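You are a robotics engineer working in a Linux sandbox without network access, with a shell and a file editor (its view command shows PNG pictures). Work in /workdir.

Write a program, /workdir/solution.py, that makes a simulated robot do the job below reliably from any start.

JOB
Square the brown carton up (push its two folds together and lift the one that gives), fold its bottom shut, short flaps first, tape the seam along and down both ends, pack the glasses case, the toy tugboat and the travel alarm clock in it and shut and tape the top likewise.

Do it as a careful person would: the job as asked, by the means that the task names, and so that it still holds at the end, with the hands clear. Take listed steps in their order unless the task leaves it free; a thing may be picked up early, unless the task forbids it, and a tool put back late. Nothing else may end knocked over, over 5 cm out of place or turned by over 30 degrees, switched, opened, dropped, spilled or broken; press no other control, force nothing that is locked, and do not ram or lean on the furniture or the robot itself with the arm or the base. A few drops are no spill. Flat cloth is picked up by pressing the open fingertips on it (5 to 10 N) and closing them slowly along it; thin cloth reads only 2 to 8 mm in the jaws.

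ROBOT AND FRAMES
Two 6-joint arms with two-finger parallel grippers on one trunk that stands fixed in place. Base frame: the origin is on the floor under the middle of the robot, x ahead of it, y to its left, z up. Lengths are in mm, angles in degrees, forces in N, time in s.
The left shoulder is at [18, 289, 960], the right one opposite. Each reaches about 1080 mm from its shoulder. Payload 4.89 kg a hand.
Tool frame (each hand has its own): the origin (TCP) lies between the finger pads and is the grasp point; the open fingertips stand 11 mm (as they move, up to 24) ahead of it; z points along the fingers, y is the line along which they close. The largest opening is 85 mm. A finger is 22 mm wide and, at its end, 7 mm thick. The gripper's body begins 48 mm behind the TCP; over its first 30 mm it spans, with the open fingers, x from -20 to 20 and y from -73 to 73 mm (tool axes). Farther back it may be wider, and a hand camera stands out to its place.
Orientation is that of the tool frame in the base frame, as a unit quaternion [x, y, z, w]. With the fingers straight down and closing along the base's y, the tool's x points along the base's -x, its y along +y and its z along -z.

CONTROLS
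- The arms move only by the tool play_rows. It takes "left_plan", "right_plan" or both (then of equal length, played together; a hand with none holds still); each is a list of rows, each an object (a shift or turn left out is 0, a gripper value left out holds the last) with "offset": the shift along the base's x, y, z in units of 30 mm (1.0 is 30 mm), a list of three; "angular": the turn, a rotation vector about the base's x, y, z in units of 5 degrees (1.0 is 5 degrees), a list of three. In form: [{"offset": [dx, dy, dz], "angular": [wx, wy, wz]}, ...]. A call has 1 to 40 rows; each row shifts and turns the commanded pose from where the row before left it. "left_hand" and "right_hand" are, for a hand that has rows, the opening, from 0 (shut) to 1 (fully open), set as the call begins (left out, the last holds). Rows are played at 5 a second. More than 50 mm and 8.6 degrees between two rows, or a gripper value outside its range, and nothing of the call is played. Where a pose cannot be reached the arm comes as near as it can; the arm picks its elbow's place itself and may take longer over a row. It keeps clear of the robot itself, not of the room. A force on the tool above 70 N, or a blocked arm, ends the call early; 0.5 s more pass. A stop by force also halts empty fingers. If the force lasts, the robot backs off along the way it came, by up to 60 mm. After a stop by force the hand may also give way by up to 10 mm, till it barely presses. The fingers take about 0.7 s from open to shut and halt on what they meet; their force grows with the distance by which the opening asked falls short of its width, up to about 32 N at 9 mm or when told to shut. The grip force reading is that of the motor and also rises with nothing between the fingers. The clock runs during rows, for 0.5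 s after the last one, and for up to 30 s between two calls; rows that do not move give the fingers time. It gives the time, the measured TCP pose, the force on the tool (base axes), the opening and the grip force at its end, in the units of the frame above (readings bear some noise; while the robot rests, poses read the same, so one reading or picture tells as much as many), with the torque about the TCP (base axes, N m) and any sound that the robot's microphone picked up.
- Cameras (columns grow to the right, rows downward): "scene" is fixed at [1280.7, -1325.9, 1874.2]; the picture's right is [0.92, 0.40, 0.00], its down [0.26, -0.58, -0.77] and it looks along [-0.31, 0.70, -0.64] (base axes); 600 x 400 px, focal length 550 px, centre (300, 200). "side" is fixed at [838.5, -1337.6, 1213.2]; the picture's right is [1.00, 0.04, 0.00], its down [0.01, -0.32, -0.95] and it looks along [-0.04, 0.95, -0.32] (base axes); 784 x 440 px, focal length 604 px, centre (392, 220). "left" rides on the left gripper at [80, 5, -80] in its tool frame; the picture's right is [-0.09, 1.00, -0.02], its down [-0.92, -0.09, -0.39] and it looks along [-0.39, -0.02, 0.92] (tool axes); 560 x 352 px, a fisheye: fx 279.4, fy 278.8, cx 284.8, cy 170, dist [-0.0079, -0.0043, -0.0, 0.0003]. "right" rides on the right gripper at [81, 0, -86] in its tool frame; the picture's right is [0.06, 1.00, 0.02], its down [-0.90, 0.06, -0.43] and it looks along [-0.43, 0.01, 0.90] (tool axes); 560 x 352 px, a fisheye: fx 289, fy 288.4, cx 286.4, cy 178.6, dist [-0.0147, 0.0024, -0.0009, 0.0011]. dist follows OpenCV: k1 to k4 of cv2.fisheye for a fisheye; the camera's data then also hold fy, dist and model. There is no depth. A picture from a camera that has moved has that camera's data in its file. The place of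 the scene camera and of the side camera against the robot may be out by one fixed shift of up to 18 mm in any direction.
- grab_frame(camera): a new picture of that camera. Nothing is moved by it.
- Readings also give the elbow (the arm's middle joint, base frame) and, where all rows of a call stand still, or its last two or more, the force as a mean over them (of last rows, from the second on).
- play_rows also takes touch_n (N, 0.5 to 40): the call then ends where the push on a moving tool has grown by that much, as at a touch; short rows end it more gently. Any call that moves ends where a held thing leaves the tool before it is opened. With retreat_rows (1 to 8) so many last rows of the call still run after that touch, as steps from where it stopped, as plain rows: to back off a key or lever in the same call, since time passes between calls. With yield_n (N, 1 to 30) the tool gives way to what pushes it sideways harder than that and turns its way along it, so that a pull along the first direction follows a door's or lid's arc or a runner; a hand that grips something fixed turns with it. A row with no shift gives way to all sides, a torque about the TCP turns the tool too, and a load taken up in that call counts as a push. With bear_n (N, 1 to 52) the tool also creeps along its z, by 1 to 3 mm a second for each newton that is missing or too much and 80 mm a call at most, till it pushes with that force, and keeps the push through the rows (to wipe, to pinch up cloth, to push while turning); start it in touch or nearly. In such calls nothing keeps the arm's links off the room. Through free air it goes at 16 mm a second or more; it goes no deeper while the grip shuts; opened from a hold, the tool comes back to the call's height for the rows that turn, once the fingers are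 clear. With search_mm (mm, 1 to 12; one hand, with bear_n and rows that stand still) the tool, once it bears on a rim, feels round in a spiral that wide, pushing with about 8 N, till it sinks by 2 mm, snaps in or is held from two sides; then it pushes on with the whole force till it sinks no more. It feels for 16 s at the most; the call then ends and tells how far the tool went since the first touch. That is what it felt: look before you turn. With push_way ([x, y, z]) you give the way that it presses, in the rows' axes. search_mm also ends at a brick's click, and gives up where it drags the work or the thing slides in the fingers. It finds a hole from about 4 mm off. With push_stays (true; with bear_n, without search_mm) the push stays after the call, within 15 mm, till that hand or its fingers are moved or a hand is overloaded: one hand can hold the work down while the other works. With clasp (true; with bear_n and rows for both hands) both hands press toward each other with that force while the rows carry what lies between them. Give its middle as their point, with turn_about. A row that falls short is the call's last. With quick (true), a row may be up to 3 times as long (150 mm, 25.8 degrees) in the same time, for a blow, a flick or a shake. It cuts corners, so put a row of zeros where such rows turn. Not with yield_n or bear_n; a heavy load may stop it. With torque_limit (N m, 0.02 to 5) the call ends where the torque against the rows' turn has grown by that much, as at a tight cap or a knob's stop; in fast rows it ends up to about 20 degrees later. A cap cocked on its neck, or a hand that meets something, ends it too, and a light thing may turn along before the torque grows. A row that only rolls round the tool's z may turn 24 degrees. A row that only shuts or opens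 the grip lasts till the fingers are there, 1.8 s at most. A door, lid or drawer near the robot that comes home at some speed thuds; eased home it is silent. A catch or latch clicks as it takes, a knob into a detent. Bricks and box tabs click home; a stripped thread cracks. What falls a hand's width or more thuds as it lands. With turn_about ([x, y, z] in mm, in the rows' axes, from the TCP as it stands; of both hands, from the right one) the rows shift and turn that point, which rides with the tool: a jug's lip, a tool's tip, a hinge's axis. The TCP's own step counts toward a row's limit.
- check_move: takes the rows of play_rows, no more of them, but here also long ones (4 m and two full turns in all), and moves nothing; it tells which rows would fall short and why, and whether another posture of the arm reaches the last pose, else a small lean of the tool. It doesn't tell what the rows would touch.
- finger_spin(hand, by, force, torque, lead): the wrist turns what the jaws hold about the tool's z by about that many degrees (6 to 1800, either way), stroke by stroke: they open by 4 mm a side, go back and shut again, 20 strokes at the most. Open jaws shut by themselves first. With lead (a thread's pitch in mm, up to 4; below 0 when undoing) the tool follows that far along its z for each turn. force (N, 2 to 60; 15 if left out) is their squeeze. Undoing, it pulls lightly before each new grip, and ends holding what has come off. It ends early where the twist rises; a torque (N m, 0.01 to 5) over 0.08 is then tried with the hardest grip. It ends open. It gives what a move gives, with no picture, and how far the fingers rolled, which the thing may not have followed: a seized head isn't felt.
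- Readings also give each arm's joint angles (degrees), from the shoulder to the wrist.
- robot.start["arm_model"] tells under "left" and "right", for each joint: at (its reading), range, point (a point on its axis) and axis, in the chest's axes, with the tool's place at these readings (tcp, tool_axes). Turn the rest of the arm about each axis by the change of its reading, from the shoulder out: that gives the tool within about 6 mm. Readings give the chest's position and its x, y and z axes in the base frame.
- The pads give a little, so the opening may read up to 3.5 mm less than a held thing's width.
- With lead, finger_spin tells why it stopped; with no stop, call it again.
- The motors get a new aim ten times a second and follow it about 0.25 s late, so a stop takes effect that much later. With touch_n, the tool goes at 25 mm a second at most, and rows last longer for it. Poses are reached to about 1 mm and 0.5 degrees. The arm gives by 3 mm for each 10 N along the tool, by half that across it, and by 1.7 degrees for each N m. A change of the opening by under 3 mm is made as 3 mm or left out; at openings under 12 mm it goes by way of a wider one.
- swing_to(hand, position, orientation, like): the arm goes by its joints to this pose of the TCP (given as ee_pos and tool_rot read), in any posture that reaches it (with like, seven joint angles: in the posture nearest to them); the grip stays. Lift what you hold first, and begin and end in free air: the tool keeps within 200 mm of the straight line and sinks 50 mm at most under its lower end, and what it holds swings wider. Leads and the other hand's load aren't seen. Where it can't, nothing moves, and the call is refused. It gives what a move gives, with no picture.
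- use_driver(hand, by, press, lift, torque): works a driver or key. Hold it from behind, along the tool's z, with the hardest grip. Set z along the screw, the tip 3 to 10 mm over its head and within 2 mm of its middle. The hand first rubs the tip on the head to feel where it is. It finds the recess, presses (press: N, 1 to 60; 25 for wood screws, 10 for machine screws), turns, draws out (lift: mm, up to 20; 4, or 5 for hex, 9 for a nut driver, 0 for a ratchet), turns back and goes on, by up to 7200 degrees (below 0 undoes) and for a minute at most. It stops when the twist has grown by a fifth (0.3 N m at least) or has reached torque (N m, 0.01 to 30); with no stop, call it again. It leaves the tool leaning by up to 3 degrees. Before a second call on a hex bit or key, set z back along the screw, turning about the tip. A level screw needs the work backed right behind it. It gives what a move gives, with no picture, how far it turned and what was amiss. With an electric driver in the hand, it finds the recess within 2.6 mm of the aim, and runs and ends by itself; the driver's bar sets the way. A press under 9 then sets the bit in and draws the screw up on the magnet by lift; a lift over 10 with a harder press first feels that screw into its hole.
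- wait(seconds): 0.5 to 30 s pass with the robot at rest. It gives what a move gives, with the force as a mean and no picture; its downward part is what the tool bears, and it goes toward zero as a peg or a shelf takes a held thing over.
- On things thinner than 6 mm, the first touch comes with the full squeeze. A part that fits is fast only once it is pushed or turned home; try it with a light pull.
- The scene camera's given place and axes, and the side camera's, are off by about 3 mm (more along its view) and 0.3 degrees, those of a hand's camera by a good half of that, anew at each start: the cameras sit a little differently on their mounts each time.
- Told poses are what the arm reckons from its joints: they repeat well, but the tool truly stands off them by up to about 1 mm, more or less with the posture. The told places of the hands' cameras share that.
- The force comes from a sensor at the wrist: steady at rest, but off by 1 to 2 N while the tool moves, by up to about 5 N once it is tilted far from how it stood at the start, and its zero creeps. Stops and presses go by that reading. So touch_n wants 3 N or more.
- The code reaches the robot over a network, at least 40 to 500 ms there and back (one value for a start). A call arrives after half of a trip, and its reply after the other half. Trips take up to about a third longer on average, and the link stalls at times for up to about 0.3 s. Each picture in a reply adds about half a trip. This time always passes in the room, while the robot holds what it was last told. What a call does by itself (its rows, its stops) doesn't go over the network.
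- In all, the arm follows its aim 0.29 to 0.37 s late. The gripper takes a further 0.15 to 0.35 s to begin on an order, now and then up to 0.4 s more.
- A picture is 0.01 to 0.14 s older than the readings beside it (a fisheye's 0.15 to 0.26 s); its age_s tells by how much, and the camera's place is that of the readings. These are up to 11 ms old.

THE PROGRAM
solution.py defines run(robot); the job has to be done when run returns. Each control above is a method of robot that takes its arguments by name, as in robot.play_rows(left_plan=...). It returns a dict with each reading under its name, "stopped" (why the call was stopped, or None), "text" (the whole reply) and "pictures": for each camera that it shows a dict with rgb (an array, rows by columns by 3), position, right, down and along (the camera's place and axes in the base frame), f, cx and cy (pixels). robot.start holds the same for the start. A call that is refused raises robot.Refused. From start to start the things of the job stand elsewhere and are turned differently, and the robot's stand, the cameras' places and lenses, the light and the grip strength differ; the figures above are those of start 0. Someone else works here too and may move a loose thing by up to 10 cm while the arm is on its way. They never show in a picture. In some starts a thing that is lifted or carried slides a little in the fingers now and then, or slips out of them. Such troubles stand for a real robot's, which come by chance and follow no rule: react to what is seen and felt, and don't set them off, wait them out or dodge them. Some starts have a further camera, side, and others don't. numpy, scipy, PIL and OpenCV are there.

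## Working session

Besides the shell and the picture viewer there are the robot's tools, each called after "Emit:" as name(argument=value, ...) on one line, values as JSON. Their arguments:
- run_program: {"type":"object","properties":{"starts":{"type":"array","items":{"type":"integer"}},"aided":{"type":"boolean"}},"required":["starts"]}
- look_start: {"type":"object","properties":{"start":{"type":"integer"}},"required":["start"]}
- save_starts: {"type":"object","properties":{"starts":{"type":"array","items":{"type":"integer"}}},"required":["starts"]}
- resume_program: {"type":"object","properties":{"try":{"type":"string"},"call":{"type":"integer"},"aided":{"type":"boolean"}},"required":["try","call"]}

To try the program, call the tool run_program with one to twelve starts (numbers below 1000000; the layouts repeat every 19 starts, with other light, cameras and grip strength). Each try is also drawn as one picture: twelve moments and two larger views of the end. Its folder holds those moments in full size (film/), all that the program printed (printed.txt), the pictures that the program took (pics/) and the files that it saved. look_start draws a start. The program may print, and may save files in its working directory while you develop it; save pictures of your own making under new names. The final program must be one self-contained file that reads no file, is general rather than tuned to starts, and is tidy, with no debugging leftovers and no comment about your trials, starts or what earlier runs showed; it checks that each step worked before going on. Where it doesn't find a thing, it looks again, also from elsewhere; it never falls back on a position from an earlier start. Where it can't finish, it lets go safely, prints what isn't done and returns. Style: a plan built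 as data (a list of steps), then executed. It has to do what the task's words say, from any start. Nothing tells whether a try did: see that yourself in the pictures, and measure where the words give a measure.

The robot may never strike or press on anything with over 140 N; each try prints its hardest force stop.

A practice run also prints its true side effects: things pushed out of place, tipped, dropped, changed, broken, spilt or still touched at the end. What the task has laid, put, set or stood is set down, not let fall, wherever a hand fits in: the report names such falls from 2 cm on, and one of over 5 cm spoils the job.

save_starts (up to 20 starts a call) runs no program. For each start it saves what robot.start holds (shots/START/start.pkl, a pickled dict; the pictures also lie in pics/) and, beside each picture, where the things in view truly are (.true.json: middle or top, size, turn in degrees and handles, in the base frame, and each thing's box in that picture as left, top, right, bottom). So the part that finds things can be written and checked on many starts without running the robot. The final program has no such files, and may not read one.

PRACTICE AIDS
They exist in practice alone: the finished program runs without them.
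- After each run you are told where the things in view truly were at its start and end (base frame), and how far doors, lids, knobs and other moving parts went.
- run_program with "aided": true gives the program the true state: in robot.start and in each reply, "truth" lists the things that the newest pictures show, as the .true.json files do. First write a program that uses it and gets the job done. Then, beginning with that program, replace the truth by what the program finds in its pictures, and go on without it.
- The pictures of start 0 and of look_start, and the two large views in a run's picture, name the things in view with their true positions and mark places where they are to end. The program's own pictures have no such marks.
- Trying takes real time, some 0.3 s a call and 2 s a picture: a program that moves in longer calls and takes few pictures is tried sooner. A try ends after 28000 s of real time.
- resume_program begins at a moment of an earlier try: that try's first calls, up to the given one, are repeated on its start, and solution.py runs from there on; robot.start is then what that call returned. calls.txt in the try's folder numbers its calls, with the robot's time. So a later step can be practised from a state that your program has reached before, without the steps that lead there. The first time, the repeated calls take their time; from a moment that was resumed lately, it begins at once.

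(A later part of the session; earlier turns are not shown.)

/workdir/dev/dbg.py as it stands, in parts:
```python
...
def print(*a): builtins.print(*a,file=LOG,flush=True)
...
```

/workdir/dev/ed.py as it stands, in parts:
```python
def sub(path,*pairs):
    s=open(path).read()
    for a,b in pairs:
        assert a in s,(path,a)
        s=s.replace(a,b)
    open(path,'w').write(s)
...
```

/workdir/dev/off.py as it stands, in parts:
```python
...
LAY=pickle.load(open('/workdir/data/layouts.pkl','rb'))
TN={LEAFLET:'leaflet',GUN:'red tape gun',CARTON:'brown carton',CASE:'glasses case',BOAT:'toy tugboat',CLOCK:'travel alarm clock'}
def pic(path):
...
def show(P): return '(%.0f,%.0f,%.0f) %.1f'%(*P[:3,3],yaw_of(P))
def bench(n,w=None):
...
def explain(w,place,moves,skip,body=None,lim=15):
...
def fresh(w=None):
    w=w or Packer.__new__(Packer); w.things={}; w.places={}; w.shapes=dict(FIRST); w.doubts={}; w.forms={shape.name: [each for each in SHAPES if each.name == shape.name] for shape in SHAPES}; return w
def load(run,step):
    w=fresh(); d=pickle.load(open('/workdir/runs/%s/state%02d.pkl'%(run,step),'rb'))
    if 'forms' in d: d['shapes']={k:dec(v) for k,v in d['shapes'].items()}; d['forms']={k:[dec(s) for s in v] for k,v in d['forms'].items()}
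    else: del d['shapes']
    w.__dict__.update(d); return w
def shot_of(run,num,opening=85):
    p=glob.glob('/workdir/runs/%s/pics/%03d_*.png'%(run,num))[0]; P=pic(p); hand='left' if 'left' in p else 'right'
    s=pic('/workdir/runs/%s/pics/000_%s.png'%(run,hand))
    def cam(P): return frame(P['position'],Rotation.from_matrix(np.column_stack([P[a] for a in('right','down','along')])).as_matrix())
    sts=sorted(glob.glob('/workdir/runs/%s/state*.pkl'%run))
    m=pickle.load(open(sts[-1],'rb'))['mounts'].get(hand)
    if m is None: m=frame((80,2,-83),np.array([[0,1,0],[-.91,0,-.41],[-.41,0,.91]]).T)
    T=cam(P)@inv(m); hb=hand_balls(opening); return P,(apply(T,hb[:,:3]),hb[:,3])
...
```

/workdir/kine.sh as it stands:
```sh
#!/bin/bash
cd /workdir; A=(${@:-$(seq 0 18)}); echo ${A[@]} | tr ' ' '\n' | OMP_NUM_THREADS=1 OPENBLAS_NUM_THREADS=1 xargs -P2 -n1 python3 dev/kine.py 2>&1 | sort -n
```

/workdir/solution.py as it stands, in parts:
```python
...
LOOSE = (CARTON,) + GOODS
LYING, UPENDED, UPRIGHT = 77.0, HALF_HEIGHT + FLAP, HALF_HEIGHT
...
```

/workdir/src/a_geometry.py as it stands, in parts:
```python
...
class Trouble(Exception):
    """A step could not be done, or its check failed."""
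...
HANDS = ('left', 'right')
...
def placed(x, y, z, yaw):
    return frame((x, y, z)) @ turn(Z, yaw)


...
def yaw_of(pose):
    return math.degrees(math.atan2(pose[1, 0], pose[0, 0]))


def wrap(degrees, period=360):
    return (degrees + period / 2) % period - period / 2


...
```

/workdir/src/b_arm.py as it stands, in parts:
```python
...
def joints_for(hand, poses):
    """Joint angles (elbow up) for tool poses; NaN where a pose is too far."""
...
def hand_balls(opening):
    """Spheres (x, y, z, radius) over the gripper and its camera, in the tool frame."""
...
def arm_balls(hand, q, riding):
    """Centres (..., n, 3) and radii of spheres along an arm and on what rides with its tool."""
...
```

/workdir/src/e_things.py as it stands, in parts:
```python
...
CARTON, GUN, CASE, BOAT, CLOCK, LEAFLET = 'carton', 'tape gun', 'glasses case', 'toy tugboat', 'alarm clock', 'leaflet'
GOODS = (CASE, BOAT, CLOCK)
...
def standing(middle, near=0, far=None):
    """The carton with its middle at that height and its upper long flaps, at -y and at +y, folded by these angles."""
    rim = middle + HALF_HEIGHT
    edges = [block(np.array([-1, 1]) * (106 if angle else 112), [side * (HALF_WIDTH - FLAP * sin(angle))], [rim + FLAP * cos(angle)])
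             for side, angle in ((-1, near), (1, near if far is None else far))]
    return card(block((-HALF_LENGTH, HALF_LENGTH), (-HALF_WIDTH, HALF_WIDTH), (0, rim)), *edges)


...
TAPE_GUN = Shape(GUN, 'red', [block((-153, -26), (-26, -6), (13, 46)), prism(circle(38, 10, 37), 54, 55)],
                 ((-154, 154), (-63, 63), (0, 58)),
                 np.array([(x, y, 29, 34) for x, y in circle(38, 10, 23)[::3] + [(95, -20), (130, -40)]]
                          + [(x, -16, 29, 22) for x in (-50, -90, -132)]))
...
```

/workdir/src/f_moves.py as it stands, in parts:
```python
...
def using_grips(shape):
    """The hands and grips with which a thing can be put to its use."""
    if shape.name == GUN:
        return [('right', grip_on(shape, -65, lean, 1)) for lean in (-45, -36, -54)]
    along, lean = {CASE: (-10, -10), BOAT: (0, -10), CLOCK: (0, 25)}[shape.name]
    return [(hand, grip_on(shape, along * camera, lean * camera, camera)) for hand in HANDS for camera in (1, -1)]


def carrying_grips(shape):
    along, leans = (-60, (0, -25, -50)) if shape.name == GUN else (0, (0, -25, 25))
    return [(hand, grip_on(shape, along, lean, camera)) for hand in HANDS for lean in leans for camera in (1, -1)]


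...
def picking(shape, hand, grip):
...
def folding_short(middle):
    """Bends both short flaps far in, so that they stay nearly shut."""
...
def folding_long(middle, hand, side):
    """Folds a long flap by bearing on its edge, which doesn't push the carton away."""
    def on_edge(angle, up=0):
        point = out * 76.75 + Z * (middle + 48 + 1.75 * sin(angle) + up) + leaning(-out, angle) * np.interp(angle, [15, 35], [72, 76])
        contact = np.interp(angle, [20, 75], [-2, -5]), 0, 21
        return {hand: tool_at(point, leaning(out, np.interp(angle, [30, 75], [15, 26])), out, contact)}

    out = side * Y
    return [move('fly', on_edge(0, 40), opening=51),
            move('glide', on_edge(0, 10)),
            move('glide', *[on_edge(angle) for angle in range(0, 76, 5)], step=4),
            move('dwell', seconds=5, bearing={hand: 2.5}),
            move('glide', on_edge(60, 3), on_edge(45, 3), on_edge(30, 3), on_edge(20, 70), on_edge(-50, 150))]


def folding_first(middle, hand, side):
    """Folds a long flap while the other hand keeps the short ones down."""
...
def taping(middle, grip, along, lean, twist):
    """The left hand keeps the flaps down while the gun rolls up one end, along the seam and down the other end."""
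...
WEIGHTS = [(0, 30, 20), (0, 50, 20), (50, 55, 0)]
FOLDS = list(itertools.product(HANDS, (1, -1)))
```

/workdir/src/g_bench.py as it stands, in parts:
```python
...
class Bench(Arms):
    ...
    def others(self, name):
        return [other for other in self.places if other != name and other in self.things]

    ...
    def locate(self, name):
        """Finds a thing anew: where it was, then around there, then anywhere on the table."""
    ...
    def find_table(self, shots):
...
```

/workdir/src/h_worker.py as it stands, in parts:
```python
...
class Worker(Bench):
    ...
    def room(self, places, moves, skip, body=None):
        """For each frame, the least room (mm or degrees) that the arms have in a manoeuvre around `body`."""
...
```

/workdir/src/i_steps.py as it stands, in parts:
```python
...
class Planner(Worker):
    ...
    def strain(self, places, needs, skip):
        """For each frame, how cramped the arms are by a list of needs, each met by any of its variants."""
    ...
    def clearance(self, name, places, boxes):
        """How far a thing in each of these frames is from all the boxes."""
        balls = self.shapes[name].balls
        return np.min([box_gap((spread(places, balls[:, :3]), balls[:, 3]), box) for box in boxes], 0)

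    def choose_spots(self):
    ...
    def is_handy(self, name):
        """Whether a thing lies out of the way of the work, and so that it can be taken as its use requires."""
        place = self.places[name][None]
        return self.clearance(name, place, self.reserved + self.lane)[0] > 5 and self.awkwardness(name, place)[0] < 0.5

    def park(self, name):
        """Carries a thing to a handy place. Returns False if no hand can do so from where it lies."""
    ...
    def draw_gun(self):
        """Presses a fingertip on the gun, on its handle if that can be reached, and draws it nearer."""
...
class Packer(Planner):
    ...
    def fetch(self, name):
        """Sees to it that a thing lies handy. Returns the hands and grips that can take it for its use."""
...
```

```bash
cd /workdir && cat src/i_steps.py dev/kine.py
```

```text
# ---------------------------------------------------------------- laying out the work

LOOSE = (CARTON,) + GOODS
LYING, UPENDED, UPRIGHT = 77.0, HALF_HEIGHT + FLAP, HALF_HEIGHT
AREA, AJAR = 75.0, 45.0


def squared_at(flat):
    """The frame of the squared carton, with its x toward the right hand, and the roll that brings its bottom up."""
    reverse = lifter_at(flat) == 'left'
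    return flat @ placed(-75, 0, 0, 180 * reverse), 90 if reverse else -90


def lifter_at(flat):
    return 'right' if flat[1, 0] < 0 else 'left'


def ground(place, moves, shape):
    """The part of the table that a manoeuvre on the carton needs for itself, as a box."""
    points = [block(*shape.bounds)]
    for _, moment in postures(place[None], moves):
        for hand, posture in moment.items():
            (centres,), radii = part(arm_balls(hand, *posture), MOVING)
            local = apply(inv(place), centres)
            low = local[:, 2] - radii < AREA
            points += [local[low] + side * radii[low, None] for side in (-1, 1)]
    return box_around(place, card(*points).bounds)


class Planner(Worker):
    """Chooses where on the table the work is done, and brings the things to where the arms can handle them."""

    def __init__(self, robot):
        super().__init__(robot)
        self.work_spot = self.flat_spot = self.held = None
        self.reserved, self.lane = [], []

    def spots(self, bounds, pitch, yaws, margin):
        """Frames all over the table in which a thing lies well within its edges."""
        grid = apply(self.top, block(*[np.arange(-h, h, pitch) for h in self.half], [0]))
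        grid = grid[np.linalg.norm(grid[:, :2], axis=1) < 1150]
        places = np.array([frame(point) for point in grid])[:, None] @ np.array([turn(Z, yaw) for yaw in yaws])
        places = places.reshape(-1, 4, 4)
        return places[self.on_table(spread(places, block(*bounds))).min(-1) > margin]

    def strain(self, places, needs, skip):
        """For each frame, how cramped the arms are by a list of needs, each met by any of its variants."""
        strain = np.zeros(len(places))
        for variants, body in needs:
            kept = np.isfinite(strain)
            room = np.max([self.room(places[kept], moves, skip, body) for moves in variants], 0)
            strain[kept] += np.where(room > 0, np.exp(-room / 8), np.inf)
        return strain

    def clearance(self, name, places, boxes):
        """How far a thing in each of these frames is from all the boxes."""
        balls = self.shapes[name].balls
        return np.min([box_gap((spread(places, balls[:, :3]), balls[:, 3]), box) for box in boxes], 0)

    def choose_spots(self):
        tall = standing(UPENDED)
        turns = [([turning(hand, *heights, -90, *clasp) for clasp in CLASPS], tall)
                 for hand in HANDS for heights in ((UPENDED, LYING), (LYING, UPRIGHT))]
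        needs = [need for middle in (UPENDED, UPRIGHT) for need in (
            ([folding_short(middle)], standing(middle)),
            ([taping(middle, grip, *weight) for _, grip in using_grips(TAPE_GUN) for weight in WEIGHTS], standing(middle, 90)),
            ([folding_first(middle, *fold) for fold in FOLDS], standing(middle)))]
        packs = [([packing(self.shapes[name], *hold) for hold in using_grips(self.shapes[name])[::2]], None) for name in GOODS]
        places = self.spots(tall.bounds, 20, range(-70, -15, 5), 45)
        places = places[np.linalg.norm(places[:, :2, 3] - (600, 0), axis=1) < 200]
        strain = self.strain(places, needs + turns + packs, LOOSE) + np.exp((100 - self.on_table(places[:, :3, 3])) / 30)
        if not np.isfinite(strain).any():
            raise Trouble('no spot of the table suits both arms')
        self.work_spot = places[np.argmin(strain)]
        print('  work', self.work_spot[:3, 3].round(), round(yaw_of(self.work_spot)), round(strain.min(), 2))  # DEBUG
        self.reserved = [ground(self.work_spot, self.best(self.work_spot, variants, LOOSE, body), lying(UPENDED, UPENDED))
                         for variants, body in needs + turns]
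        self.choose_flat_spot()

    def choose_flat_spot(self):
        """Finds a spot for squaring the carton to which it can be slid, and reserves that and the way there."""
        start, places = self.places[CARTON], self.spots(FLAT.bounds, 30, [*range(-160, -10, 10), *range(20, 170, 10)], -20)
        places = places[np.linalg.norm(places[:, :2, 3] - self.work_spot[:2, 3], axis=1) < 250]
        cost = np.array([distance(start, place)[1] / 300 + distance(squared_at(place)[0], self.work_spot)[0] / 600 for place in places])
        for hand in HANDS:
            own = np.array([lifter_at(place) == hand for place in places])
            cost[own] += self.strain(places[own], [([squaring(hand)], None)], LOOSE)
        fixed = [box for name, box in self.things.items() if name not in LOOSE]
        for k in np.argsort(cost)[:np.isfinite(cost).sum()]:
            way = self.slideway(start, places[k], fixed)
            try:
                self.clasp_for(squared_at(places[k])[0], LYING, UPENDED, squared_at(places[k])[1], LOOSE, 10)
                self.slide_for(way, LOOSE)
            except Trouble:
                continue
            self.flat_spot = places[k]
            print('  flat', self.flat_spot[:3, 3].round(), round(yaw_of(self.flat_spot)), round(cost[k], 2))  # DEBUG
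            self.reserved += [ground(places[k], squaring(lifter_at(places[k])), FLAT)]
            self.lane = [box_around(place, [*(FLAT.bounds[:2] + (-15, 15)), (0, AREA)]) for place in way[1:]]
            return
        raise Trouble('the carton cannot be brought to where both arms reach it')

    def slideway(self, start, goal, boxes):
        """Poses through which the flat carton slides from start to goal past the boxes, or None."""
        share = np.linspace(0, 1, 11)
        for late in (1, 2, 4):
            way = np.array([frame((goal - start)[:3, 3] * (1 - (1 - t) ** late)) @ start @ turn(Z, yaw_of(inv(start) @ goal) * t ** late)
                            for t in share])
            clear = self.clearance(CARTON, way, boxes)
            if np.all(clear >= np.minimum(clear[0] - 4 + 40 * share, 15)):
                return list(way)
        return None

    def slide_for(self, way, skip):
        if way is None:
            raise Trouble('something is in the way of the carton')
        touches = [placed(x, 0, 7, yaw) @ tool_at(0 * Z, leaning(X, lean), X, (11 * (lean > 0), 0, 11))
                   for lean in (0, 30) for x in (0, -80, 80) for yaw in range(0, 360, 90)]
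        return self.best(way[0], [dragging(CARTON, hand, touch, STROKE, 7, [inv(way[0]) @ place for place in way[1:]])
                                  for touch in touches for hand in HANDS], skip)

    def clasp_for(self, place, before, after, degrees, skip, least=0):
        goal = inv(place) @ self.work_spot
        return together(*[self.best(place, [turning(hand, before, after, degrees, *clasp, goal) for clasp in CLASPS],
                                    skip, None, least) for hand in HANDS])

    def awkwardness(self, name, places):
        shape = self.shapes[name]
        return self.strain(places, [([picking(shape, *hold) for hold in using_grips(shape)], None)], [name])

    def is_handy(self, name):
        """Whether a thing lies out of the way of the work, and so that it can be taken as its use requires."""
        place = self.places[name][None]
        return self.clearance(name, place, self.reserved + self.lane)[0] > 5 and self.awkwardness(name, place)[0] < 0.5

    def park(self, name):
        """Carries a thing to a handy place. Returns False if no hand can do so from where it lies."""
        start, shape = self.places[name], self.shapes[name]
        places = self.spots(shape.bounds, 30, range(0, 360, 30), 25)
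        clear = np.minimum(self.clearance(name, places, self.reserved + self.lane) - 12,
                           self.clearance(name, places, [box for other, box in self.things.items() if other != name]) - 25)
        places, clear = places[clear > 0], clear[clear > 0]
        cost = self.awkwardness(name, places) + 0.5 * np.exp(-clear / 20) + np.exp(-self.on_table(places[:, :3, 3]) / 60)
        cost += [distance(start, place)[0] / 1000 + distance(start, place)[1] / 1000 for place in places]
        places, cost, options = places[np.argsort(cost)[:400]], np.sort(cost)[:400], []
        for hand, grip in carrying_grips(shape):
            room = self.room(start[None], picking(shape, hand, grip), [name])[0]
            if room > 0 and len(places):
                total = cost + 2 * np.exp(-room / 8) + self.strain(places, [([putting(shape, hand, grip)], None)], [name])
                options += [(total.min(), hand, grip, places[np.argmin(total)])] * int(np.isfinite(total).any())
        if not options:
            return False
        _, hand, grip, place = min(options, key=lambda option: option[0])
        print('  park', name, hand, place[:3, 3].round(), round(yaw_of(place)), round(_, 2))  # DEBUG
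        self.pick(name, hand, grip)
        self.put(name, hand, grip, place)
        return True

    def pick(self, name, hand, grip):
        self.held = name, hand, grip
        self.perform(self.places[name], picking(self.shapes[name], hand, grip))
        del self.things[name]

    def put(self, name, hand, grip, place):
        self.perform(place, putting(self.shapes[name], hand, grip))
        self.note(name, place)
        self.held = None

    def draw_gun(self):
        """Presses a fingertip on the gun, on its handle if that can be reached, and draws it nearer."""
        place = self.places[GUN]
        hand = min(HANDS, key=lambda each: np.linalg.norm(shoulder(each) - place[:3, 3]))
        home = unit(apply(inv(place), shoulder(hand)) * (1, 1, 0))
        boxes = [box for name, box in self.things.items() if name != GUN]
        slants = [tool_at(0 * Z, leaning(apply(turn(Z, yaw), home), lean), Z) @ turn(Z, roll)
                  for lean in range(36, 72, 3) for yaw in range(-36, 37, 3) for roll in (0, -20, 20)]
        slants = np.array([pose @ frame((9, 5 * pose[2, 1] / sin(20), -22)) for pose in slants])
        for point in [(-138, -16, 47)] + [(38, 10, 56) + radius * home for radius in (20, 32, 44)]:
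            pulls = [frame(length * apply(turn(Z, yaw), home)) for length in (130, 70) for yaw in sorted(range(-75, 76, 15), key=abs)]
            pulls = [pull for pull in pulls if self.on_table(apply(place @ pull, point)) > 60
                     and self.clearance(GUN, (place @ pull)[None], boxes)[0] > 20]
            touches = moved(slants, point)
            touches = touches[np.argsort(-self.room(place @ touches, [move('fly', {hand: np.eye(4)}, opening=0)], [GUN]))[:25]]
            try:
                moves = self.best(place, [dragging(GUN, hand, touch, 0, 19, pulls[:1]) for touch in touches if pulls], [GUN])
            except Trouble:
                continue
            self.perform(place, moves)
            self.note(GUN, place @ pulls[0])
            return
        raise Trouble('the tape gun lies out of reach')


# ---------------------------------------------------------------- the steps of the job

class Packer(Planner):
    """Each step ends with a check and raises Trouble if it fails; it can then be taken again."""

    def survey(self):
        if self.table is None:
            self.shift(dict.fromkeys(HANDS, 80 * Z))
        shots = self.overview()
        self.table = table_level(shots[2:])
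        self.find_table(shots)
        self.feel_table()
        missing = set(self.find_table(shots)) - {LEAFLET}
        if missing:
            raise Trouble('not found: ' + ', '.join(sorted(missing)))

    def clear_spots(self):
        for _ in range(3):
            for name in GOODS:
                if not self.is_handy(name):
                    self.locate(name)
                    self.park(name)
        if not all(map(self.is_handy, GOODS)):
            raise Trouble('the things to be packed cannot be put aside')

    def slide_carton(self):
        for _ in range(4):
            place = self.locate(CARTON)
            length, angle = distance(place, self.flat_spot)
            if length < 15 and angle < 4:
                self.lane = []
                return
            way = self.slideway(place, self.flat_spot, [box for name, box in self.things.items() if name != CARTON])
            self.perform(place, self.slide_for(way, [CARTON]))
            self.note(CARTON, self.flat_spot)
        raise Trouble('the carton does not slide')

    def fetch(self, name):
        """Sees to it that a thing lies handy. Returns the hands and grips that can take it for its use."""
        for _ in range(7):
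            place, shape = self.locate(name), self.shapes[name]
            if self.is_handy(name):
                return [hold for hold in using_grips(shape) if self.room(place[None], picking(shape, *hold), [name])[0] > 4]
            if not self.park(name):
                if name != GUN:
                    break
                self.draw_gun()
        raise Trouble('the %s cannot be taken' % name)

    def reshape(self, moves, place, shape):
        """Makes a manoeuvre on the carton, and looks whether that left it in the new shape."""
        self.forms[CARTON] = [self.shapes[CARTON], shape]
        self.perform(self.places[CARTON], moves)
        self.note(CARTON, place, shape)
        self.locate(CARTON)
        if self.shapes[CARTON] is not shape:
            raise Trouble('the carton has not taken its new shape')

    def square(self, shape):
        flat = self.places[CARTON]
        if self.shapes[CARTON] is FLAT:
            place, self.quarter = squared_at(flat)
            self.reshape(self.best(flat, [squaring(lifter_at(flat))], [CARTON]), place, shape)

    def roll_over(self, before, after, shape):
        if self.shapes[CARTON] is not shape:
            degrees = self.quarter if after == UPENDED else -90
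            self.reshape(self.clasp_for(self.places[CARTON], before, after, degrees, [CARTON]), self.work_spot, shape)
        self.forms[CARTON] = [shape]

    def settle(self, middle, variants, skip, body=None):
        """The number of a manoeuvre's roomiest variant. If the carton has strayed too far for it, it is first carried back."""
        for _ in range(3):
            place = self.places[CARTON]
            rooms = np.array([self.room(np.array([place, self.work_spot]), moves, skip, body) for moves in variants])
            here, there = rooms.max(0)
            if here > np.clip(there - 3, 0, 4) and distance(place, self.work_spot)[0] < 40:
                return rooms[:, 0].argmax()
            if there <= 0:
                break
            self.reshape(self.clasp_for(place, middle, middle, 0, [CARTON]), self.work_spot, self.shapes[CARTON])
        raise Trouble('the arms have no room around the carton')

    def folded(self, shape):
        self.forms[CARTON] = [shape]
        self.note(CARTON, self.places[CARTON], shape)

    def fold_short(self, middle):
        self.settle(middle, [folding_short(middle)], [CARTON])
        self.perform(self.places[CARTON], folding_short(middle))
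        self.locate(CARTON)

    def fold_first(self, middle):
        hand, self.side = FOLDS[self.settle(middle, [folding_first(middle, *fold) for fold in FOLDS], [CARTON], standing(middle))]
        self.perform(self.places[CARTON], folding_first(middle, hand, self.side))
        self.folded(standing(middle, *[0, AJAR][::self.side]))
        self.locate(CARTON)

    def fold_second(self, middle):
        variants = [folding_long(middle, hand, -self.side) for hand in HANDS]
        moves = variants[self.settle(middle, variants, [CARTON], standing(middle))]
        self.perform(self.places[CARTON], moves)
        self.folded(standing(middle, AJAR))
        self.locate(CARTON)

    def tape(self, middle, shut):
        if self.shapes[CARTON] is shut and self.is_taped(middle + HALF_HEIGHT):
            return
        choices = [(grip, *weight) for _, grip in self.fetch(GUN) for weight in WEIGHTS]
        grip, *weight = choices[self.settle(middle, [taping(middle, *choice) for choice in choices], [CARTON, GUN], shut)]
        self.forms[CARTON] = [standing(middle, AJAR), shut]
        self.pick(GUN, 'right', grip)
        self.perform(self.places[CARTON], taping(middle, grip, *weight))
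        self.put(GUN, 'right', grip, self.places[GUN])
        self.locate(CARTON)
        if self.shapes[CARTON] is not shut or not self.is_taped(middle + HALF_HEIGHT):
            raise Trouble('the tape does not hold the seam and both ends')

    def pack(self, name):
        holds, shape = self.fetch(name), self.shapes[name]
        hand, grip = holds[self.settle(UPRIGHT, [packing(shape, *hold) for hold in holds], [CARTON, name])]
        self.pick(name, hand, grip)
        self.perform(self.places[CARTON], packing(shape, hand, grip))
        del self.forms[name]
        self.held = None
        self.locate(CARTON)

    def let_go(self):
        """Draws both hands back, and lays what one of them still holds where it was taken from."""
        for hand in HANDS:
            if self.room_gap(self.balls(hand)) < 15:
                self.shift({hand: -25 * self.aim[hand][:3, 2]}, step=10)
            for _ in range(5):
                if self.room_gap(self.balls(hand)) < 15:
                    self.shift({hand: 45 * Z}, step=15)
        if self.held:
            name, hand, grip = self.held
            if len(self.load[hand]) and self.opening(hand) > 10:
                self.put(name, hand, grip, self.places[name])
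            self.load[hand], self.held = NOTHING, None
            self.note(name, self.places[name])
        self.rest(*HANDS)


def closing(side, middle):
    return [('fold the short %s flaps' % side, Packer.fold_short, middle),
            ('fold the first long %s flap' % side, Packer.fold_first, middle),
            ('fold the second long %s flap' % side, Packer.fold_second, middle),
            ('tape the ' + side, Packer.tape, middle, standing(middle, 90))]


PLAN = [
    ('find the table and the things on it', Packer.survey),
    ('choose where to work', Packer.choose_spots),
    ('put aside what is in the way', Packer.clear_spots),
    ('slide the carton within reach of both hands', Packer.slide_carton),
    ('bring the tape gun within reach', Packer.fetch, GUN),
    ('square the carton up', Packer.square, lying(UPENDED, UPENDED)),
    ('turn its bottom up', Packer.roll_over, LYING, UPENDED, standing(UPENDED)),
    *closing('bottom', UPENDED),
    ('lay the carton on its side', Packer.roll_over, UPENDED, LYING, lying(UPENDED, HALF_HEIGHT)),
    ('stand it on its bottom', Packer.roll_over, LYING, UPRIGHT, standing(UPRIGHT)),
    *[('pack the ' + name, Packer.pack, name) for name in GOODS],
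    *closing('top', UPRIGHT),
    ('take the hands clear', Packer.rest, *HANDS)]
"""Kinematic run of the whole plan on a true layout (no pictures, no forces)."""
exec(open('/workdir/dev/off.py').read())
sys.path.insert(0,'/workdir/dev'); from fake import Fake
def trace(*a): pass
class K(Packer):
    def survey(s):
        bench(s.n,s)
        for h in HANDS:
            p=s.robot.start['pictures'][h]; s.mounts[h]=inv(s.pose(h))@frame(p['position'],Rotation.from_matrix(np.column_stack([p[a] for a in('right','down','along')])).as_matrix())
        s.play({h:lookout(h) for h in HANDS})
    def shot(s,h): return None
    def sight(s,*a): return None
    def recognise(s,name,sights,least):
        if name==CARTON: s.note(name,s.places[name],s.forms[name][-1])
        return True
    def feel(s,ways,force,stiffness,step=10): s.glide(ways)
    def land(s,ways): s.glide(ways)
    def roll(s,ways,**k): s.glide(ways)
    def is_taped(s,top):
        for end in (s.places[CARTON],s.places[CARTON]@turn(Z,180)): s.look(box_around(end, ((40, HALF_LENGTH), (-60, 60), (top - 70, top))), side=end[:3, 0])
        return True
    def dwell(s,*a,**k): pass
    def hear(s,*a,**k): pass
    def verify(s,*a,**k): pass
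    def take(s,_,hand,width,load): s.grip(hand,width); s.load[hand]=load
def px(p): return np.int32(np.stack([(750-p[...,1])*0.22,(1500-p[...,0])*0.22],-1))
def draw(w,first):
    im=np.full((300,390,3),255,'u1'); h=w.half
    def hull(pts): return cv2.convexHull(px(pts))
    cv2.fillConvexPoly(im,hull(apply(w.top,block((-h[0],h[0]),(-h[1],h[1]),[0]))),(215,215,215))
    for b in w.allres: cv2.fillConvexPoly(im,hull(corners(b)),(170,230,170))
    C={LEAFLET:(100,100,100),CARTON:(60,120,180),CASE:(200,60,0),BOAT:(0,0,200),CLOCK:(0,190,190),GUN:(0,100,255)}
    for n,c in C.items():
        for B in FIRST[n].bodies:
            cv2.polylines(im,[hull(apply(first[n],B))],True,c)
            cv2.fillConvexPoly(im,hull(apply(w.mid[n],B)),c)
    if w.work_spot is not None: cv2.polylines(im,[hull(apply(w.work_spot,standing(50,0).bodies[0]))],True,(0,0,0))
    cv2.putText(im,str(w.n),(3,16),0,0.6,(0,0,0),2); cv2.imwrite('/tmp/k%02d.png'%w.n,im)
import io,contextlib,os
for n in map(int,sys.argv[1:]):
    f=Fake(globals(),pickle.load(open('/workdir/shots/%d/start.pkl'%n,'rb'))); w=K(f); w.n=n; t=time.time(); out=io.StringIO(); res='ok'; w.allres=[]
    with contextlib.redirect_stdout(out):
        for i,(text,step,*a) in enumerate(PLAN):
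            try: step=getattr(K,step.__name__); step(w,*a)
            except Trouble as e: res='FAIL %s: %s'%(text,e); break
            finally:
                if i==0: first=dict(w.places)
                if i==1: w.allres=list(w.reserved)+list(w.lane)
                if i<=4: w.mid=dict(w.places)
    draw(w,first)
    L=[l.strip() for l in out.getvalue().split('\n') if l and 'locate' not in l and 'arms gap' not in l]
    print(n,res,'sim %.0f cpu %.0f'%(f.t,time.time()-t),'; '.join(L).replace('.  ',' ').replace('. ',' ') if os.environ.get('V') else '',flush=True)
```

```bash
cd /workdir && cat > dev/vis2.py <<'E'
exec(open('/workdir/dev/off.py').read())
import os
def seen(w,name,fits,sights):
    f,shape=max(fits,key=lambda p:(p[0].quality>0.35,p[0].cover)); T=TRUE.places[name]; k=[p[1] is shape for p in fits].index(True)
    OUT[name]='%s%s %.2f %s'%(name.split()[-1][:4],'*'*k,f.quality,'' if f.pose is None else '%.0f/%.0f'%(np.linalg.norm((f.pose-T)[:2,3]),wrap(yaw_of(f.pose)-yaw_of(T),180)))
for a in sys.argv[1:]:
    if a.isdigit():
        D=pickle.load(open('/workdir/data/%s.pkl'%a,'rb')); n=int(a)%19; shots=[]
        for tag,cam,p,t,aim,op in D:
            if tag in('down','ahead') and cam in HANDS:
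                B=[arm_balls(d[1],joints_for(d[1],d[4]),hand_balls(85)) for d in D if d[0]==tag and d[1] in HANDS]; shots.append((p,tuple(map(np.concatenate,zip(*B)))))
    else:
        n=int(a.split('start')[1])%19; nums=sorted(int(os.path.basename(p)[:3]) for p in glob.glob('/workdir/runs/%s/pics/*t.png'%a)); shots=[shot_of(a,k) for k in [k for k in nums if k][:4]]
    TRUE=bench(n); w=fresh(); w.table=TRUE.table if a.isdigit() else load(a,1).table; OUT={}; t=time.time()
    if a.isdigit(): w.table=[x for d in D for x in (d[3].get('things',d[3]) if isinstance(d[3],dict) else d[3]) if x['name']=='glasses case'][0]['centre'][2]-16
    w.find_table(shots); print(a,' | '.join(OUT.values()),'%.0fs'%(time.time()-t),flush=True)
E
nproc; ls runs | tail -12; ls runs/044_start1/pics | head -20; export OMP_NUM_THREADS=1 OPENBLAS_NUM_THREADS=1; echo 7 95 96 97 98 99 100 101 103 104 105 106 107 108 109 110 111 112 113 | tr ' ' '\n' | xargs -P2 -n10 python3 dev/vis2.py 2>&1 | sort -n
```

```text
2
039_start0
040_start0
041_start0
042_start0
043_start0
044_start1
044_start2
044_start3
044_start4
044_start5
044_start9
045_start2
000_left.json
000_left.png
000_right.json
000_right.png
000_scene.json
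000_scene.png
000_side.json
000_side.png
005_left.json
005_left.png
006_right.json
006_right.png
008_left.json
008_left.png
009_right.json
009_right.png
046_scene.json
046_scene.png
047_scene.json
047_scene.png
7 leaf 0.71 8/1 | gun 0.75 5/0 | cart 0.79 2/-1 | case 0.81 1/0 | tugb 0.81 2/1 | cloc 0.87 1/-1 7s
95 leaf 0.70 5/0 | gun 0.82 2/0 | cart 0.81 3/1 | case 0.98 1/-0 | tugb 0.78 1/-2 | cloc 0.86 2/3 7s
96 leaf 0.72 7/-0 | gun 0.79 6/1 | cart 0.79 5/0 | case 0.93 4/0 | tugb 0.77 3/1 | cloc 0.84 4/-4 7s
97 leaf 0.66 3/-2 | gun 0.77 1/-2 | cart 0.78 2/0 | case 0.98 2/1 | tugb 0.76 0/2 | cloc 0.90 2/3 7s
98 leaf 0.79 4/1 | gun 0.70 4/2 | cart 0.89 1/0 | case 0.95 1/0 | tugb 0.73 6/-2 | cloc 0.98 2/2 6s
99 leaf 0.70 4/-0 | gun 0.99 2/0 | cart 0.91 1/0 | case 0.61 1/-1 | tugb 0.76 5/3 | cloc 0.70 2/-6 6s
100 leaf 0.94 2/-1 | gun 0.88 3/-0 | cart 0.83 2/0 | case 0.92 1/-1 | tugb 0.78 2/-1 | cloc 0.84 3/-2 6s
101 leaf 0.85 3/-1 | gun 0.68 2/-1 | cart 0.77 1/0 | case 0.93 2/-1 | tugb 0.72 5/0 | cloc 0.90 3/-0 7s
103 leaf 0.76 3/-1 | gun 0.71 1/1 | cart 0.63 3/1 | case 0.86 1/1 | tugb 0.76 4/-3 | cloc 0.79 2/-0 7s
104 leaf 0.72 2/-1 | gun 0.93 4/1 | cart 0.84 7/-1 | case 0.91 3/-1 | tugb 0.83 5/-0 | cloc 0.87 4/-0 7s
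105 leaf 0.73 4/0 | gun 0.69 6/1 | cart 0.83 1/-0 | case 0.97 3/-0 | tugb 0.77 2/4 | cloc 0.89 5/-0 9s
106 leaf 0.80 3/-1 | gun 0.94 2/1 | cart 0.80 3/1 | case 0.95 2/-0 | tugb 0.88 2/3 | cloc 0.93 3/3 7s
107 leaf 0.82 3/-1 | gun 0.83 3/0 | cart 0.78 4/2 | case 0.92 2/-0 | tugb 0.76 6/1 | cloc 0.81 4/-6 7s
108 leaf 0.88 1/0 | gun 0.98 3/1 | cart 0.85 5/1 | case 0.90 4/-0 | tugb 0.79 1/-1 | cloc 0.87 5/0 7s
109 leaf 0.80 4/-1 | gun 0.64 7/1 | cart 0.88 3/0 | case 0.91 3/0 | tugb 0.73 7/-0 | cloc 0.95 3/1 7s
110 leaf 0.71 6/-1 | gun 0.94 2/-1 | cart 0.84 2/-1 | case 0.89 1/-1 | tugb 0.79 2/-2 | cloc 0.92 4/-0 6s
111 leaf 0.83 4/0 | gun 0.73 2/1 | cart 0.78 1/0 | case 0.98 3/-0 | tugb 0.79 2/-1 | cloc 0.76 5/5 7s
112 leaf 0.81 8/-0 | gun 0.79 9/0 | cart 0.87 6/-1 | case 0.93 4/0 | tugb 0.75 3/-0 | cloc 0.97 4/3 8s
113 leaf 0.67 1/-1 | gun 0.80 3/-0 | cart 0.65 3/-0 | case 0.78 2/1 | tugb 0.81 3/-2 | cloc 0.82 2/5 9s
```

```bash
cd /workdir && time V=1 ./kine.sh 0 4
```

```text
0 ok sim 954 cpu 34 work [586 -33 717.] -40 2.43; flat [642 -91 717.] -50 0.07; park glasses case left [712 269 717.] 60 0.44; park alarm clock left [855 -10 717.] 0 0.74; park alarm clock right [752 141 717.] 0 0.41
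4 FAIL put aside what is in the way: the things to be packed cannot be put aside sim 10 cpu 21 work [ 489 -109 716.] -55 3.28; flat [ 553 -106 716.] -100 0.25
real	0m34.087s
user	0m50.521s
sys	0m2.594s
```

```bash
cd /workdir && (V=1 ./kine.sh 1 2 3 5 6 7 8 9 10 11 12 13 14 16 17 18 > /tmp/kine.txt; cut -c1-420 /tmp/kine.txt); diff <(sed -n '/def is_handy/,/def pick/p' bak/044/i_steps.py) <(sed -n '/def awkwardness/,/def pick/p' src/i_steps.py)
```

```text
1 ok sim 978 cpu 27 work [611 -12 715.] -45 2.47; flat [642 -78 715.] -60 0.1; park glasses case left [807 188 715.] -30 0.43; park toy tugboat left [857 313 715.] -30 0.92; park alarm clock right [1015 -228 715.] -150 0.76
2 ok sim 978 cpu 42 work [552 -61 716.] -45 2.27; flat [600 -98 716.] -40 0.08; park glasses case left [716 130 716.] -60 0.39; park toy tugboat left [845 167 716.] -30 0.8; park alarm clock left [796 -1 716.] 90 0.52
3 FAIL fold the second long bottom flap: the arms have no room around the carton sim 406 cpu 17 work [ 605 -122 713.] -55 2.29; flat [ 634 -189 713.] -60 0.06; park glasses case right [890 19 713.] 60 0.41; park toy tugboat left [792 93 713.] 60 0.65; park alarm clock right [966 -74 713.] 0 0.71; park tape gun right [ 964 -501 713.] 30 0.69
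5 ok sim 983 cpu 43 work [553 -75 720.] -45 2.21; flat [ 605 -137 720.] -50 0.07; park glasses case left [747 100 720.] 150 0.31; park toy tugboat left [742 270 720.] 60 0.79; park alarm clock left [793 -26 720.] -150 0.76; park tape gun right [1038 -465 720.] 30 0.33; park alarm clock left [748 58 720.] -150 0.57
6 ok sim 1019 cpu 35 work [618 -65 710.] -45 2.41; flat [ 663 -106 710.] -40 0.09; park glasses case left [800 156 710.] 30 0.41; park toy tugboat left [827 25 710.] 150 0.58; park alarm clock left [654 194 710.] 0 0.77; park tape gun right [1023 -510 710.] 30 0.33
7 FAIL bring the tape gun within reach: the tape gun lies out of reach sim 146 cpu 18 work [583 -46 717.] -50 2.39; flat [637 -91 717.] -50 0.07; park glasses case left [803 201 717.] -150 0.5; park toy tugboat left [833 97 717.] -150 0.49; park alarm clock right [1002 -123 717.] 180 0.71
8 ok sim 990 cpu 21 work [611 -89 717.] -45 2.47; flat [ 640 -142 717.] -60 0.08; park glasses case right [900 61 717.] -150 1.35; park toy tugboat left [779 119 717.] -150 0.69; park alarm clock right [908 -47 717.] 90 0.59
9 ok sim 974 cpu 40 work [582 -38 711.] -40 2.43; flat [628 -77 711.] -30 0.12; park toy tugboat left [624 242 711.] 120 0.9; park alarm clock left [816 236 711.] 90 0.6; park tape gun right [1078 -382 711.] 30 0.46
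10 ok sim 967 cpu 31 work [608  6 718.] -45 2.5; flat [665 -36 718.] -30 0.08; park glasses case left [790 178 718.] 150 0.33; park toy tugboat left [810 326 718.] -30 0.72; park alarm clock left [662 261 718.] 90 0.9
11 FAIL bring the tape gun within reach: the tape gun lies out of reach sim 138 cpu 13 work [508 92 719.] -30 3.25; flat [577 153 719.] 40 0.25; park glasses case left [423 390 719.] -30 0.73; park toy tugboat left [482 481 719.] 90 1.1; park alarm clock left [1025 311 719.] -150 1.03
12 ok sim 943 cpu 33 work [ 581 -107 718.] -50 2.22; flat [ 624 -174 718.] -70 0.08; park glasses case right [877 38 718.] 90 0.63; park alarm clock right [ 990 -377 718.] -120 0.86
13 ok sim 938 cpu 33 work [578 -49 712.] -50 2.82; flat [571 -71 712.] -140 0.16; park glasses case left [932 -82 712.] -30 0.77; park toy tugboat right [ 557 -347 712.] -150 0.83; park alarm clock right [ 541 -538 712.] -60 0.83
14 FAIL fold the second long bottom flap: the arms have no room around the carton sim 330 cpu 18 work [ 608 -125 718.] -55 2.25; flat [ 661 -159 718.] -40 0.11; park glasses case left [830 14 718.] 150 0.41; park toy tugboat left [868 159 718.] 90 0.81; park alarm clock left [689 94 718.] 150 0.9
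16 ok sim 1028 cpu 25 work [586 -53 718.] -50 2.4; flat [631 -93 718.] -50 0.07; park glasses case left [827 174 718.] -30 0.63; park toy tugboat left [813 67 718.] -30 0.63; park alarm clock right [925 -32 718.] 60 0.94
17 ok sim 931 cpu 26 work [638 -51 718.] -50 2.51; flat [ 693 -109 718.] -40 0.13; park toy tugboat left [813 290 718.] -90 0.64; park alarm clock left [662 231 718.] 180 0.84
18 ok sim 1082 cpu 28 work [612 -6 721.] -45 2.59; flat [628 46 721.] 60 0.11; park glasses case left [765 359 721.] -30 1.09; park toy tugboat right [ 944 -326 721.] -120 0.88; park alarm clock right [1015 -191 721.] 180 0.88; park toy tugboat right [ 921 -307 721.] -120 1.36
0a1,4
>     def awkwardness(self, name, places):
>         shape = self.shapes[name]
>         return self.strain(places, [([picking(shape, *hold) for hold in using_grips(shape)], None)], [name])
> 
4c8
<         return self.clearance(name, place, self.reserved + self.lane)[0] > 5 and self.strain(place, [(takings(name), None)], [name])[0] < 0.5
---
>         return self.clearance(name, place, self.reserved + self.lane)[0] > 5 and self.awkwardness(name, place)[0] < 0.5
8c12,13
<         start, places = self.places[name], self.spots(self.shapes[name].bounds, 30, range(0, 360, 30), 25)
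---
>         start, shape = self.places[name], self.shapes[name]
>         places = self.spots(shape.bounds, 30, range(0, 360, 30), 25)
12c17
<         cost = self.strain(places, [(takings(name), None)], [name]) + 0.5 * np.exp(-clear / 15)
---
>         cost = self.awkwardness(name, places) + 0.5 * np.exp(-clear / 20) + np.exp(-self.on_table(places[:, :3, 3]) / 60)
15,16c20,21
<         for hand, grip in itertools.product(HANDS, CARRYING[name]):
<             room = self.room(start[None], picking(name, hand, grip), [name])[0]
---
>         for hand, grip in carrying_grips(shape):
>             room = self.room(start[None], picking(shape, hand, grip), [name])[0]
18c23
<                 total = cost + 2 * np.exp(-room / 8) + self.strain(places, [([putting(name, hand, grip)], None)], [name])
---
>                 total = cost + 2 * np.exp(-room / 8) + self.strain(places, [([putting(shape, hand, grip)], None)], [name])
```

```bash
cd /workdir && cat > /tmp/t1.py <<'E'
exec(open('/workdir/dev/off.py').read())
for n,P in ((3,placed(605,-122,713,-55)),(0,placed(586,-33,717,-40)),(4,placed(489,-109,716,-55))):
    w=bench(n); P[2,3]=w.table; print('layout',n)
    for middle in (UPENDED,UPRIGHT):
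        print(' first',[(f,round(w.room(P[None],folding_first(middle,*f),LOOSE,standing(middle))[0])) for f in FOLDS])
        print(' long',[(f,round(w.room(P[None],folding_long(middle,*f),LOOSE,standing(middle))[0])) for f in FOLDS])
        print(' short',round(w.room(P[None],folding_short(middle),LOOSE,standing(middle))[0]),'tape',[round(w.room(P[None],taping(middle,g,*wt),LOOSE,standing(middle,90))[0]) for _,g in using_grips(TAPE_GUN) for wt in WEIGHTS])
    if n==3:
        for f in FOLDS: print(f); explain(w,P,folding_long(UPENDED,*f),LOOSE,standing(UPENDED))
E
python3 /tmp/t1.py
```

```text
layout 3
 first [(('left', 1), -1), (('left', -1), -56), (('right', 1), -99), (('right', -1), 3)]
 long [(('left', 1), -1), (('left', -1), 25), (('right', 1), -99), (('right', -1), 25)]
 short 25 tape [-17, -7, -9, 8, 11, 8, -52, -41, -39]
 first [(('left', 1), 3), (('left', -1), -65), (('right', 1), -21), (('right', -1), 3)]
 long [(('left', 1), 25), (('left', -1), 25), (('right', 1), 5), (('right', -1), 25)]
 short 25 tape [0, 3, -1, 8, 11, 11, -38, -34, -38]
('left', 1)
   9  l.q3=-1
('left', -1)
('right', 1)
   0 F r.q6=6
   1  r.q6=6
   2  r.q6=6
   3  r.q6=6
   4  r.q6=6
   5  r.q6=6
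   6  r.q6=6
   7  r.q6=5
   8  r.q6=6
   9  r.q2=-99
('right', -1)
layout 0
 first [(('left', 1), 3), (('left', -1), -81), (('right', 1), -99), (('right', -1), 3)]
 long [(('left', 1), 25), (('left', -1), 25), (('right', 1), -99), (('right', -1), 25)]
 short 25 tape [8, 8, 8, 8, 11, 11, 5, 5, 5]
 first [(('left', 1), 3), (('left', -1), -85), (('right', 1), -62), (('right', -1), 3)]
 long [(('left', 1), 25), (('left', -1), 25), (('right', 1), 8), (('right', -1), 25)]
 short 25 tape [8, 8, 8, 8, 11, 11, 5, 5, 5]
layout 4
 first [(('left', 1), 3), (('left', -1), -40), (('right', 1), -5), (('right', -1), 3)]
 long [(('left', 1), 25), (('left', -1), 25), (('right', 1), 1), (('right', -1), 25)]
 short 25 tape [-1, 5, 4, 7, 7, 7, -35, -28, -26]
 first [(('left', 1), 3), (('left', -1), -43), (('right', 1), 1), (('right', -1), 3)]
 long [(('left', 1), 25), (('left', -1), 25), (('right', 1), 1), (('right', -1), 24)]
 short 25 tape [7, 8, 8, 4, 4, 4, -29, -25, -25]
```

```bash
cd /workdir && cat > /tmp/t1.py <<'E'
exec(open('/workdir/dev/off.py').read())
w=bench(0); P=placed(586,-33,w.table,-40)
for f in (('left',1),('right',-1)): print(f); explain(w,P,folding_first(UPENDED,*f),LOOSE,standing(UPENDED),25)
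g=using_grips(TAPE_GUN)[1][1]; print('tape'); explain(w,P,taping(UPENDED,g,*WEIGHTS[1]),LOOSE,standing(UPENDED,90),20)
w=bench(4); w.robot=None; w.reserved=[]; w.lane=[]; w.choose_spots()
for name in GOODS:
    shape=w.shapes[name]; print(name,show(w.places[name]),w.is_handy(name),[round(w.room(w.places[name][None],picking(shape,*h),[name])[0]) for h in carrying_grips(shape)])
    for h in carrying_grips(shape)[:2]+carrying_grips(shape)[6:8]: print(h[0]); explain(w,w.places[name],picking(shape,*h),[name],None,3)
E
python3 /tmp/t1.py; grep -n "CARRYING" -A4 bak/044/f_moves.py | head -30; grep -n "def picking" -A8 bak/044/f_moves.py; cat bak/044/e_things.py | tail -22
```

```text
('left', 1)
   7  apart(38, 34)=22
   8  apart(38, 38)=14
   9  apart(38, 38)=3
   10  apart(38, 34)=22
('right', -1)
   7  apart(34, 38)=22
   8  apart(38, 38)=14
   9  apart(38, 38)=3
   10  apart(34, 38)=22
tape
   9  apart(34, 48)=11
   12  apart(42, 58)=12
  work [ 489. -109.  716.] -55 3.28
  flat [ 553. -106.  716.] -100 0.25
glasses case (895,138,716) -50.0 True [1, 1, 5, 5, -99, -99, -99, -99, -99, -99, -99, -99]
left
   1  l.toy tugboat=1
left
   1  l.toy tugboat=1
right
   0 F r.q2=-99
   1  r.q2=-99
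   2  r.q2=-99
right
   0 F r.q2=-99
   1  r.q2=-99
   2  r.q2=-99
toy tugboat (861,45,716) 64.0 True [25, 25, 25, 25, 20, 20, -99, -99, 24, 24, -99, -99]
left
left
right
   0 F r.q2=-99
   1  r.q3=-2
   2  r.q2=-99
right
   0 F r.q2=-99
   1  r.q3=-2
   2  r.q2=-99
alarm clock (800,132,716) -43.0 False [-2, -2, -2, -2, -1, -1, -99, -99, -2, -2, -99, -99]
left
   1  l.glasses case=-2
left
   1  l.glasses case=-2
right
   0 F r.q2=-99
   1  r.glasses case=-2
   2  r.q2=-99
right
   0 F r.q2=-99
   1  r.glasses case=-2
   2  r.q2=-99
202:CARRYING = {name: [grip_on(name, -60 * (name == GUN), lean, camera) for lean in (0, -25, 25, -50)[:3 + (name == GUN)]
203-                   for camera in (1, -1)] for name in GRIPS}
204-CLASPS = list(itertools.product((55, 45, 65, 28, 36), (0, 15, -15, 30)))
205-WEIGHTS = [(0, 30, 20), (0, 50, 20), (50, 55, 0)]
206-FOLDS = list(itertools.product(HANDS, (1, -1)))
34:def picking(name, hand, grip):
35-    return [move('fly', {hand: moved(grip, 75 * Z)}, opening=grip_width(name) + 22),
36-            move('verify', name=name, hands=[hand]),
37-            move('creep', {hand: grip}),
38-            move('verify', name=name, hands=[hand]),
39-            move('take', hand=hand, width=grip_width(name), load=load_of(name, grip)),
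40-            move('glide', {hand: moved(grip, 75 * Z)})]
41-
42-
    LEAFLET: Shape('light', [np.array([(x, y, z) for x in (-210, 210) for y, z in ((-96, 0), (40, 265))], float)],
                   ((-210, 210), (-96, 96), (0, 265))),
    GUN: Shape('red', [block((-153, -26), (-26, -6), (13, 46)), prism(circle(38, 10, 37), 54, 55)],
               ((-154, 154), (-63, 63), (0, 58)),
               np.array([(x, y, 29, 34) for x, y in circle(38, 10, 23)[::3] + [(95, -20), (130, -40)]]
                        + [(x, -16, 29, 22) for x in (-50, -90, -132)])),
    CARTON: FLAT,
    CASE: Shape('blue', [prism([(x * a, y * b) for a, b in ((70, 18), (62, 26)) for x in (-1, 1) for y in (-1, 1)], 4, 28)],
                ((-70, 70), (-26, 26), (0, 32)), np.array([(x, 0, 16, 31) for x in (-44, 0, 44)], float)),
    BOAT: Shape('red', [prism([(x, side * y) for x, y in ((-46, 14), (-36, 21), (15, 21), (46, 0)) for side in (-1, 1)], 6, 22)],
                ((-46, 46), (-21, 21), (0, 44)), np.array([(x, 0, 20, 29) for x in (-20, 20)], float)),
    CLOCK: Shape('yellow', [block((-14, 14), (-27, 27), (3, 49))],
                 ((-15, 15), (-28, 28), (0, 54)), np.array([(0, 0, 27, 34)], float))}
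TAPE_ROLL = prism(circle(38, 10, 55) + circle(141, -50, 14), 0, 56)


def box_around(pose, bounds):
    return pose @ frame(np.mean(bounds, 1)), np.ptp(bounds, axis=1) / 2


def grip_width(name):
    return 22 if name == GUN else 2 * SHAPES[name].bounds[1][1]
```

View /tmp/k04.png

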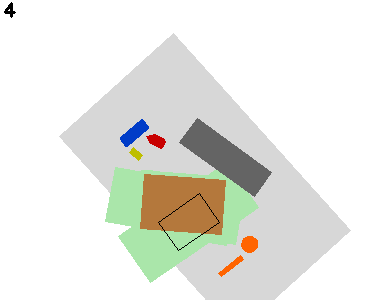

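```bash
cd /workdir && cat dev/ed.py && cat > /tmp/e.py <<'E'
exec(open('/workdir/dev/ed.py').read())
sub('src/f_moves.py',("on_edge(20, 70), on_edge(-50, 150))","on_edge(20, 70), on_edge(-25, 110))"))
sub('src/i_steps.py',
("""            ([folding_first(middle, *fold) for fold in FOLDS], standing(middle)))]""",
"""            ([folding_first(middle, *fold) for fold in FOLDS], standing(middle)),
            *[([folding_long(middle, hand, side) for hand in HANDS], standing(middle)) for side in (1, -1)])]"""),
("""        shape = self.shapes[name]
        return self.strain(places, [([picking(shape, *hold) for hold in using_grips(shape)], None)], [name])
""","""        shape, gone = self.shapes[name], GOODS[:GOODS.index(name)] if name in GOODS else ()
        return self.strain(places, [([picking(shape, *hold) for hold in using_grips(shape)], None)], [name, *gone])
"""),
("""        for _ in range(3):
            for name in GOODS:
                if not self.is_handy(name):
                    self.locate(name)
                    self.park(name)
        if not all(map(self.is_handy, GOODS)):
            raise Trouble('the things to be packed cannot be put aside')
""","""        for name in GOODS:
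            if not self.is_handy(name):
                self.fetch(name)
"""),
("""            if not self.park(name):
                if name != GUN:
                    break
                self.draw_gun()
""","""            if self.park(name):
                continue
            near = [other for other in self.others(name) if other in GOODS and self.clearance(name, place[None], [self.things[other]]) < 45]
            for other in near:
                self.locate(other)
            if not any(map(self.park, near)) and name == GUN:
                self.draw_gun()
"""))
E
python3 /tmp/e.py; V=1 ./kine.sh 3 4 14 0
```

```text
def sub(path,*pairs):
    s=open(path).read()
    for a,b in pairs:
        assert a in s,(path,a)
        s=s.replace(a,b)
    open(path,'w').write(s)
def cut(path,a,b,new):
    s=open(path).read(); i=s.index(a); j=s.index(b,i) if b else len(s)
    open(path,'w').write(s[:i]+new+s[j:])
0 ok sim 952 cpu 34 work [586 -33 717.] -40 2.61; flat [642 -91 717.] -50 0.07; park glasses case left [712 269 717.] 60 0.44; park alarm clock left [855 -10 717.] 0 0.74; park alarm clock right [752 141 717.] 0 0.41
3 ok sim 1087 cpu 26 work [ 605 -122 713.] -45 2.48; flat [ 634 -189 713.] -60 0.06; park glasses case right [890 19 713.] 60 0.41; park toy tugboat left [792 93 713.] 60 0.65; park alarm clock right [966 -74 713.] 0 0.71; park tape gun right [ 983 -524 713.] 30 0.79
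4 ok sim 922 cpu 31 work [ 489 -109 716.] -55 3.45; flat [ 553 -106 716.] -100 0.25; park tape gun left [ 305 -369 716.] -90 0.37
14 ok sim 971 cpu 26 work [ 579 -121 718.] -50 2.44; flat [ 637 -178 718.] -40 0.1; park glasses case left [806 -5 718.] 150 0.37; park toy tugboat left [844 140 718.] 90 0.74; park alarm clock left [666 75 718.] 150 0.87
```

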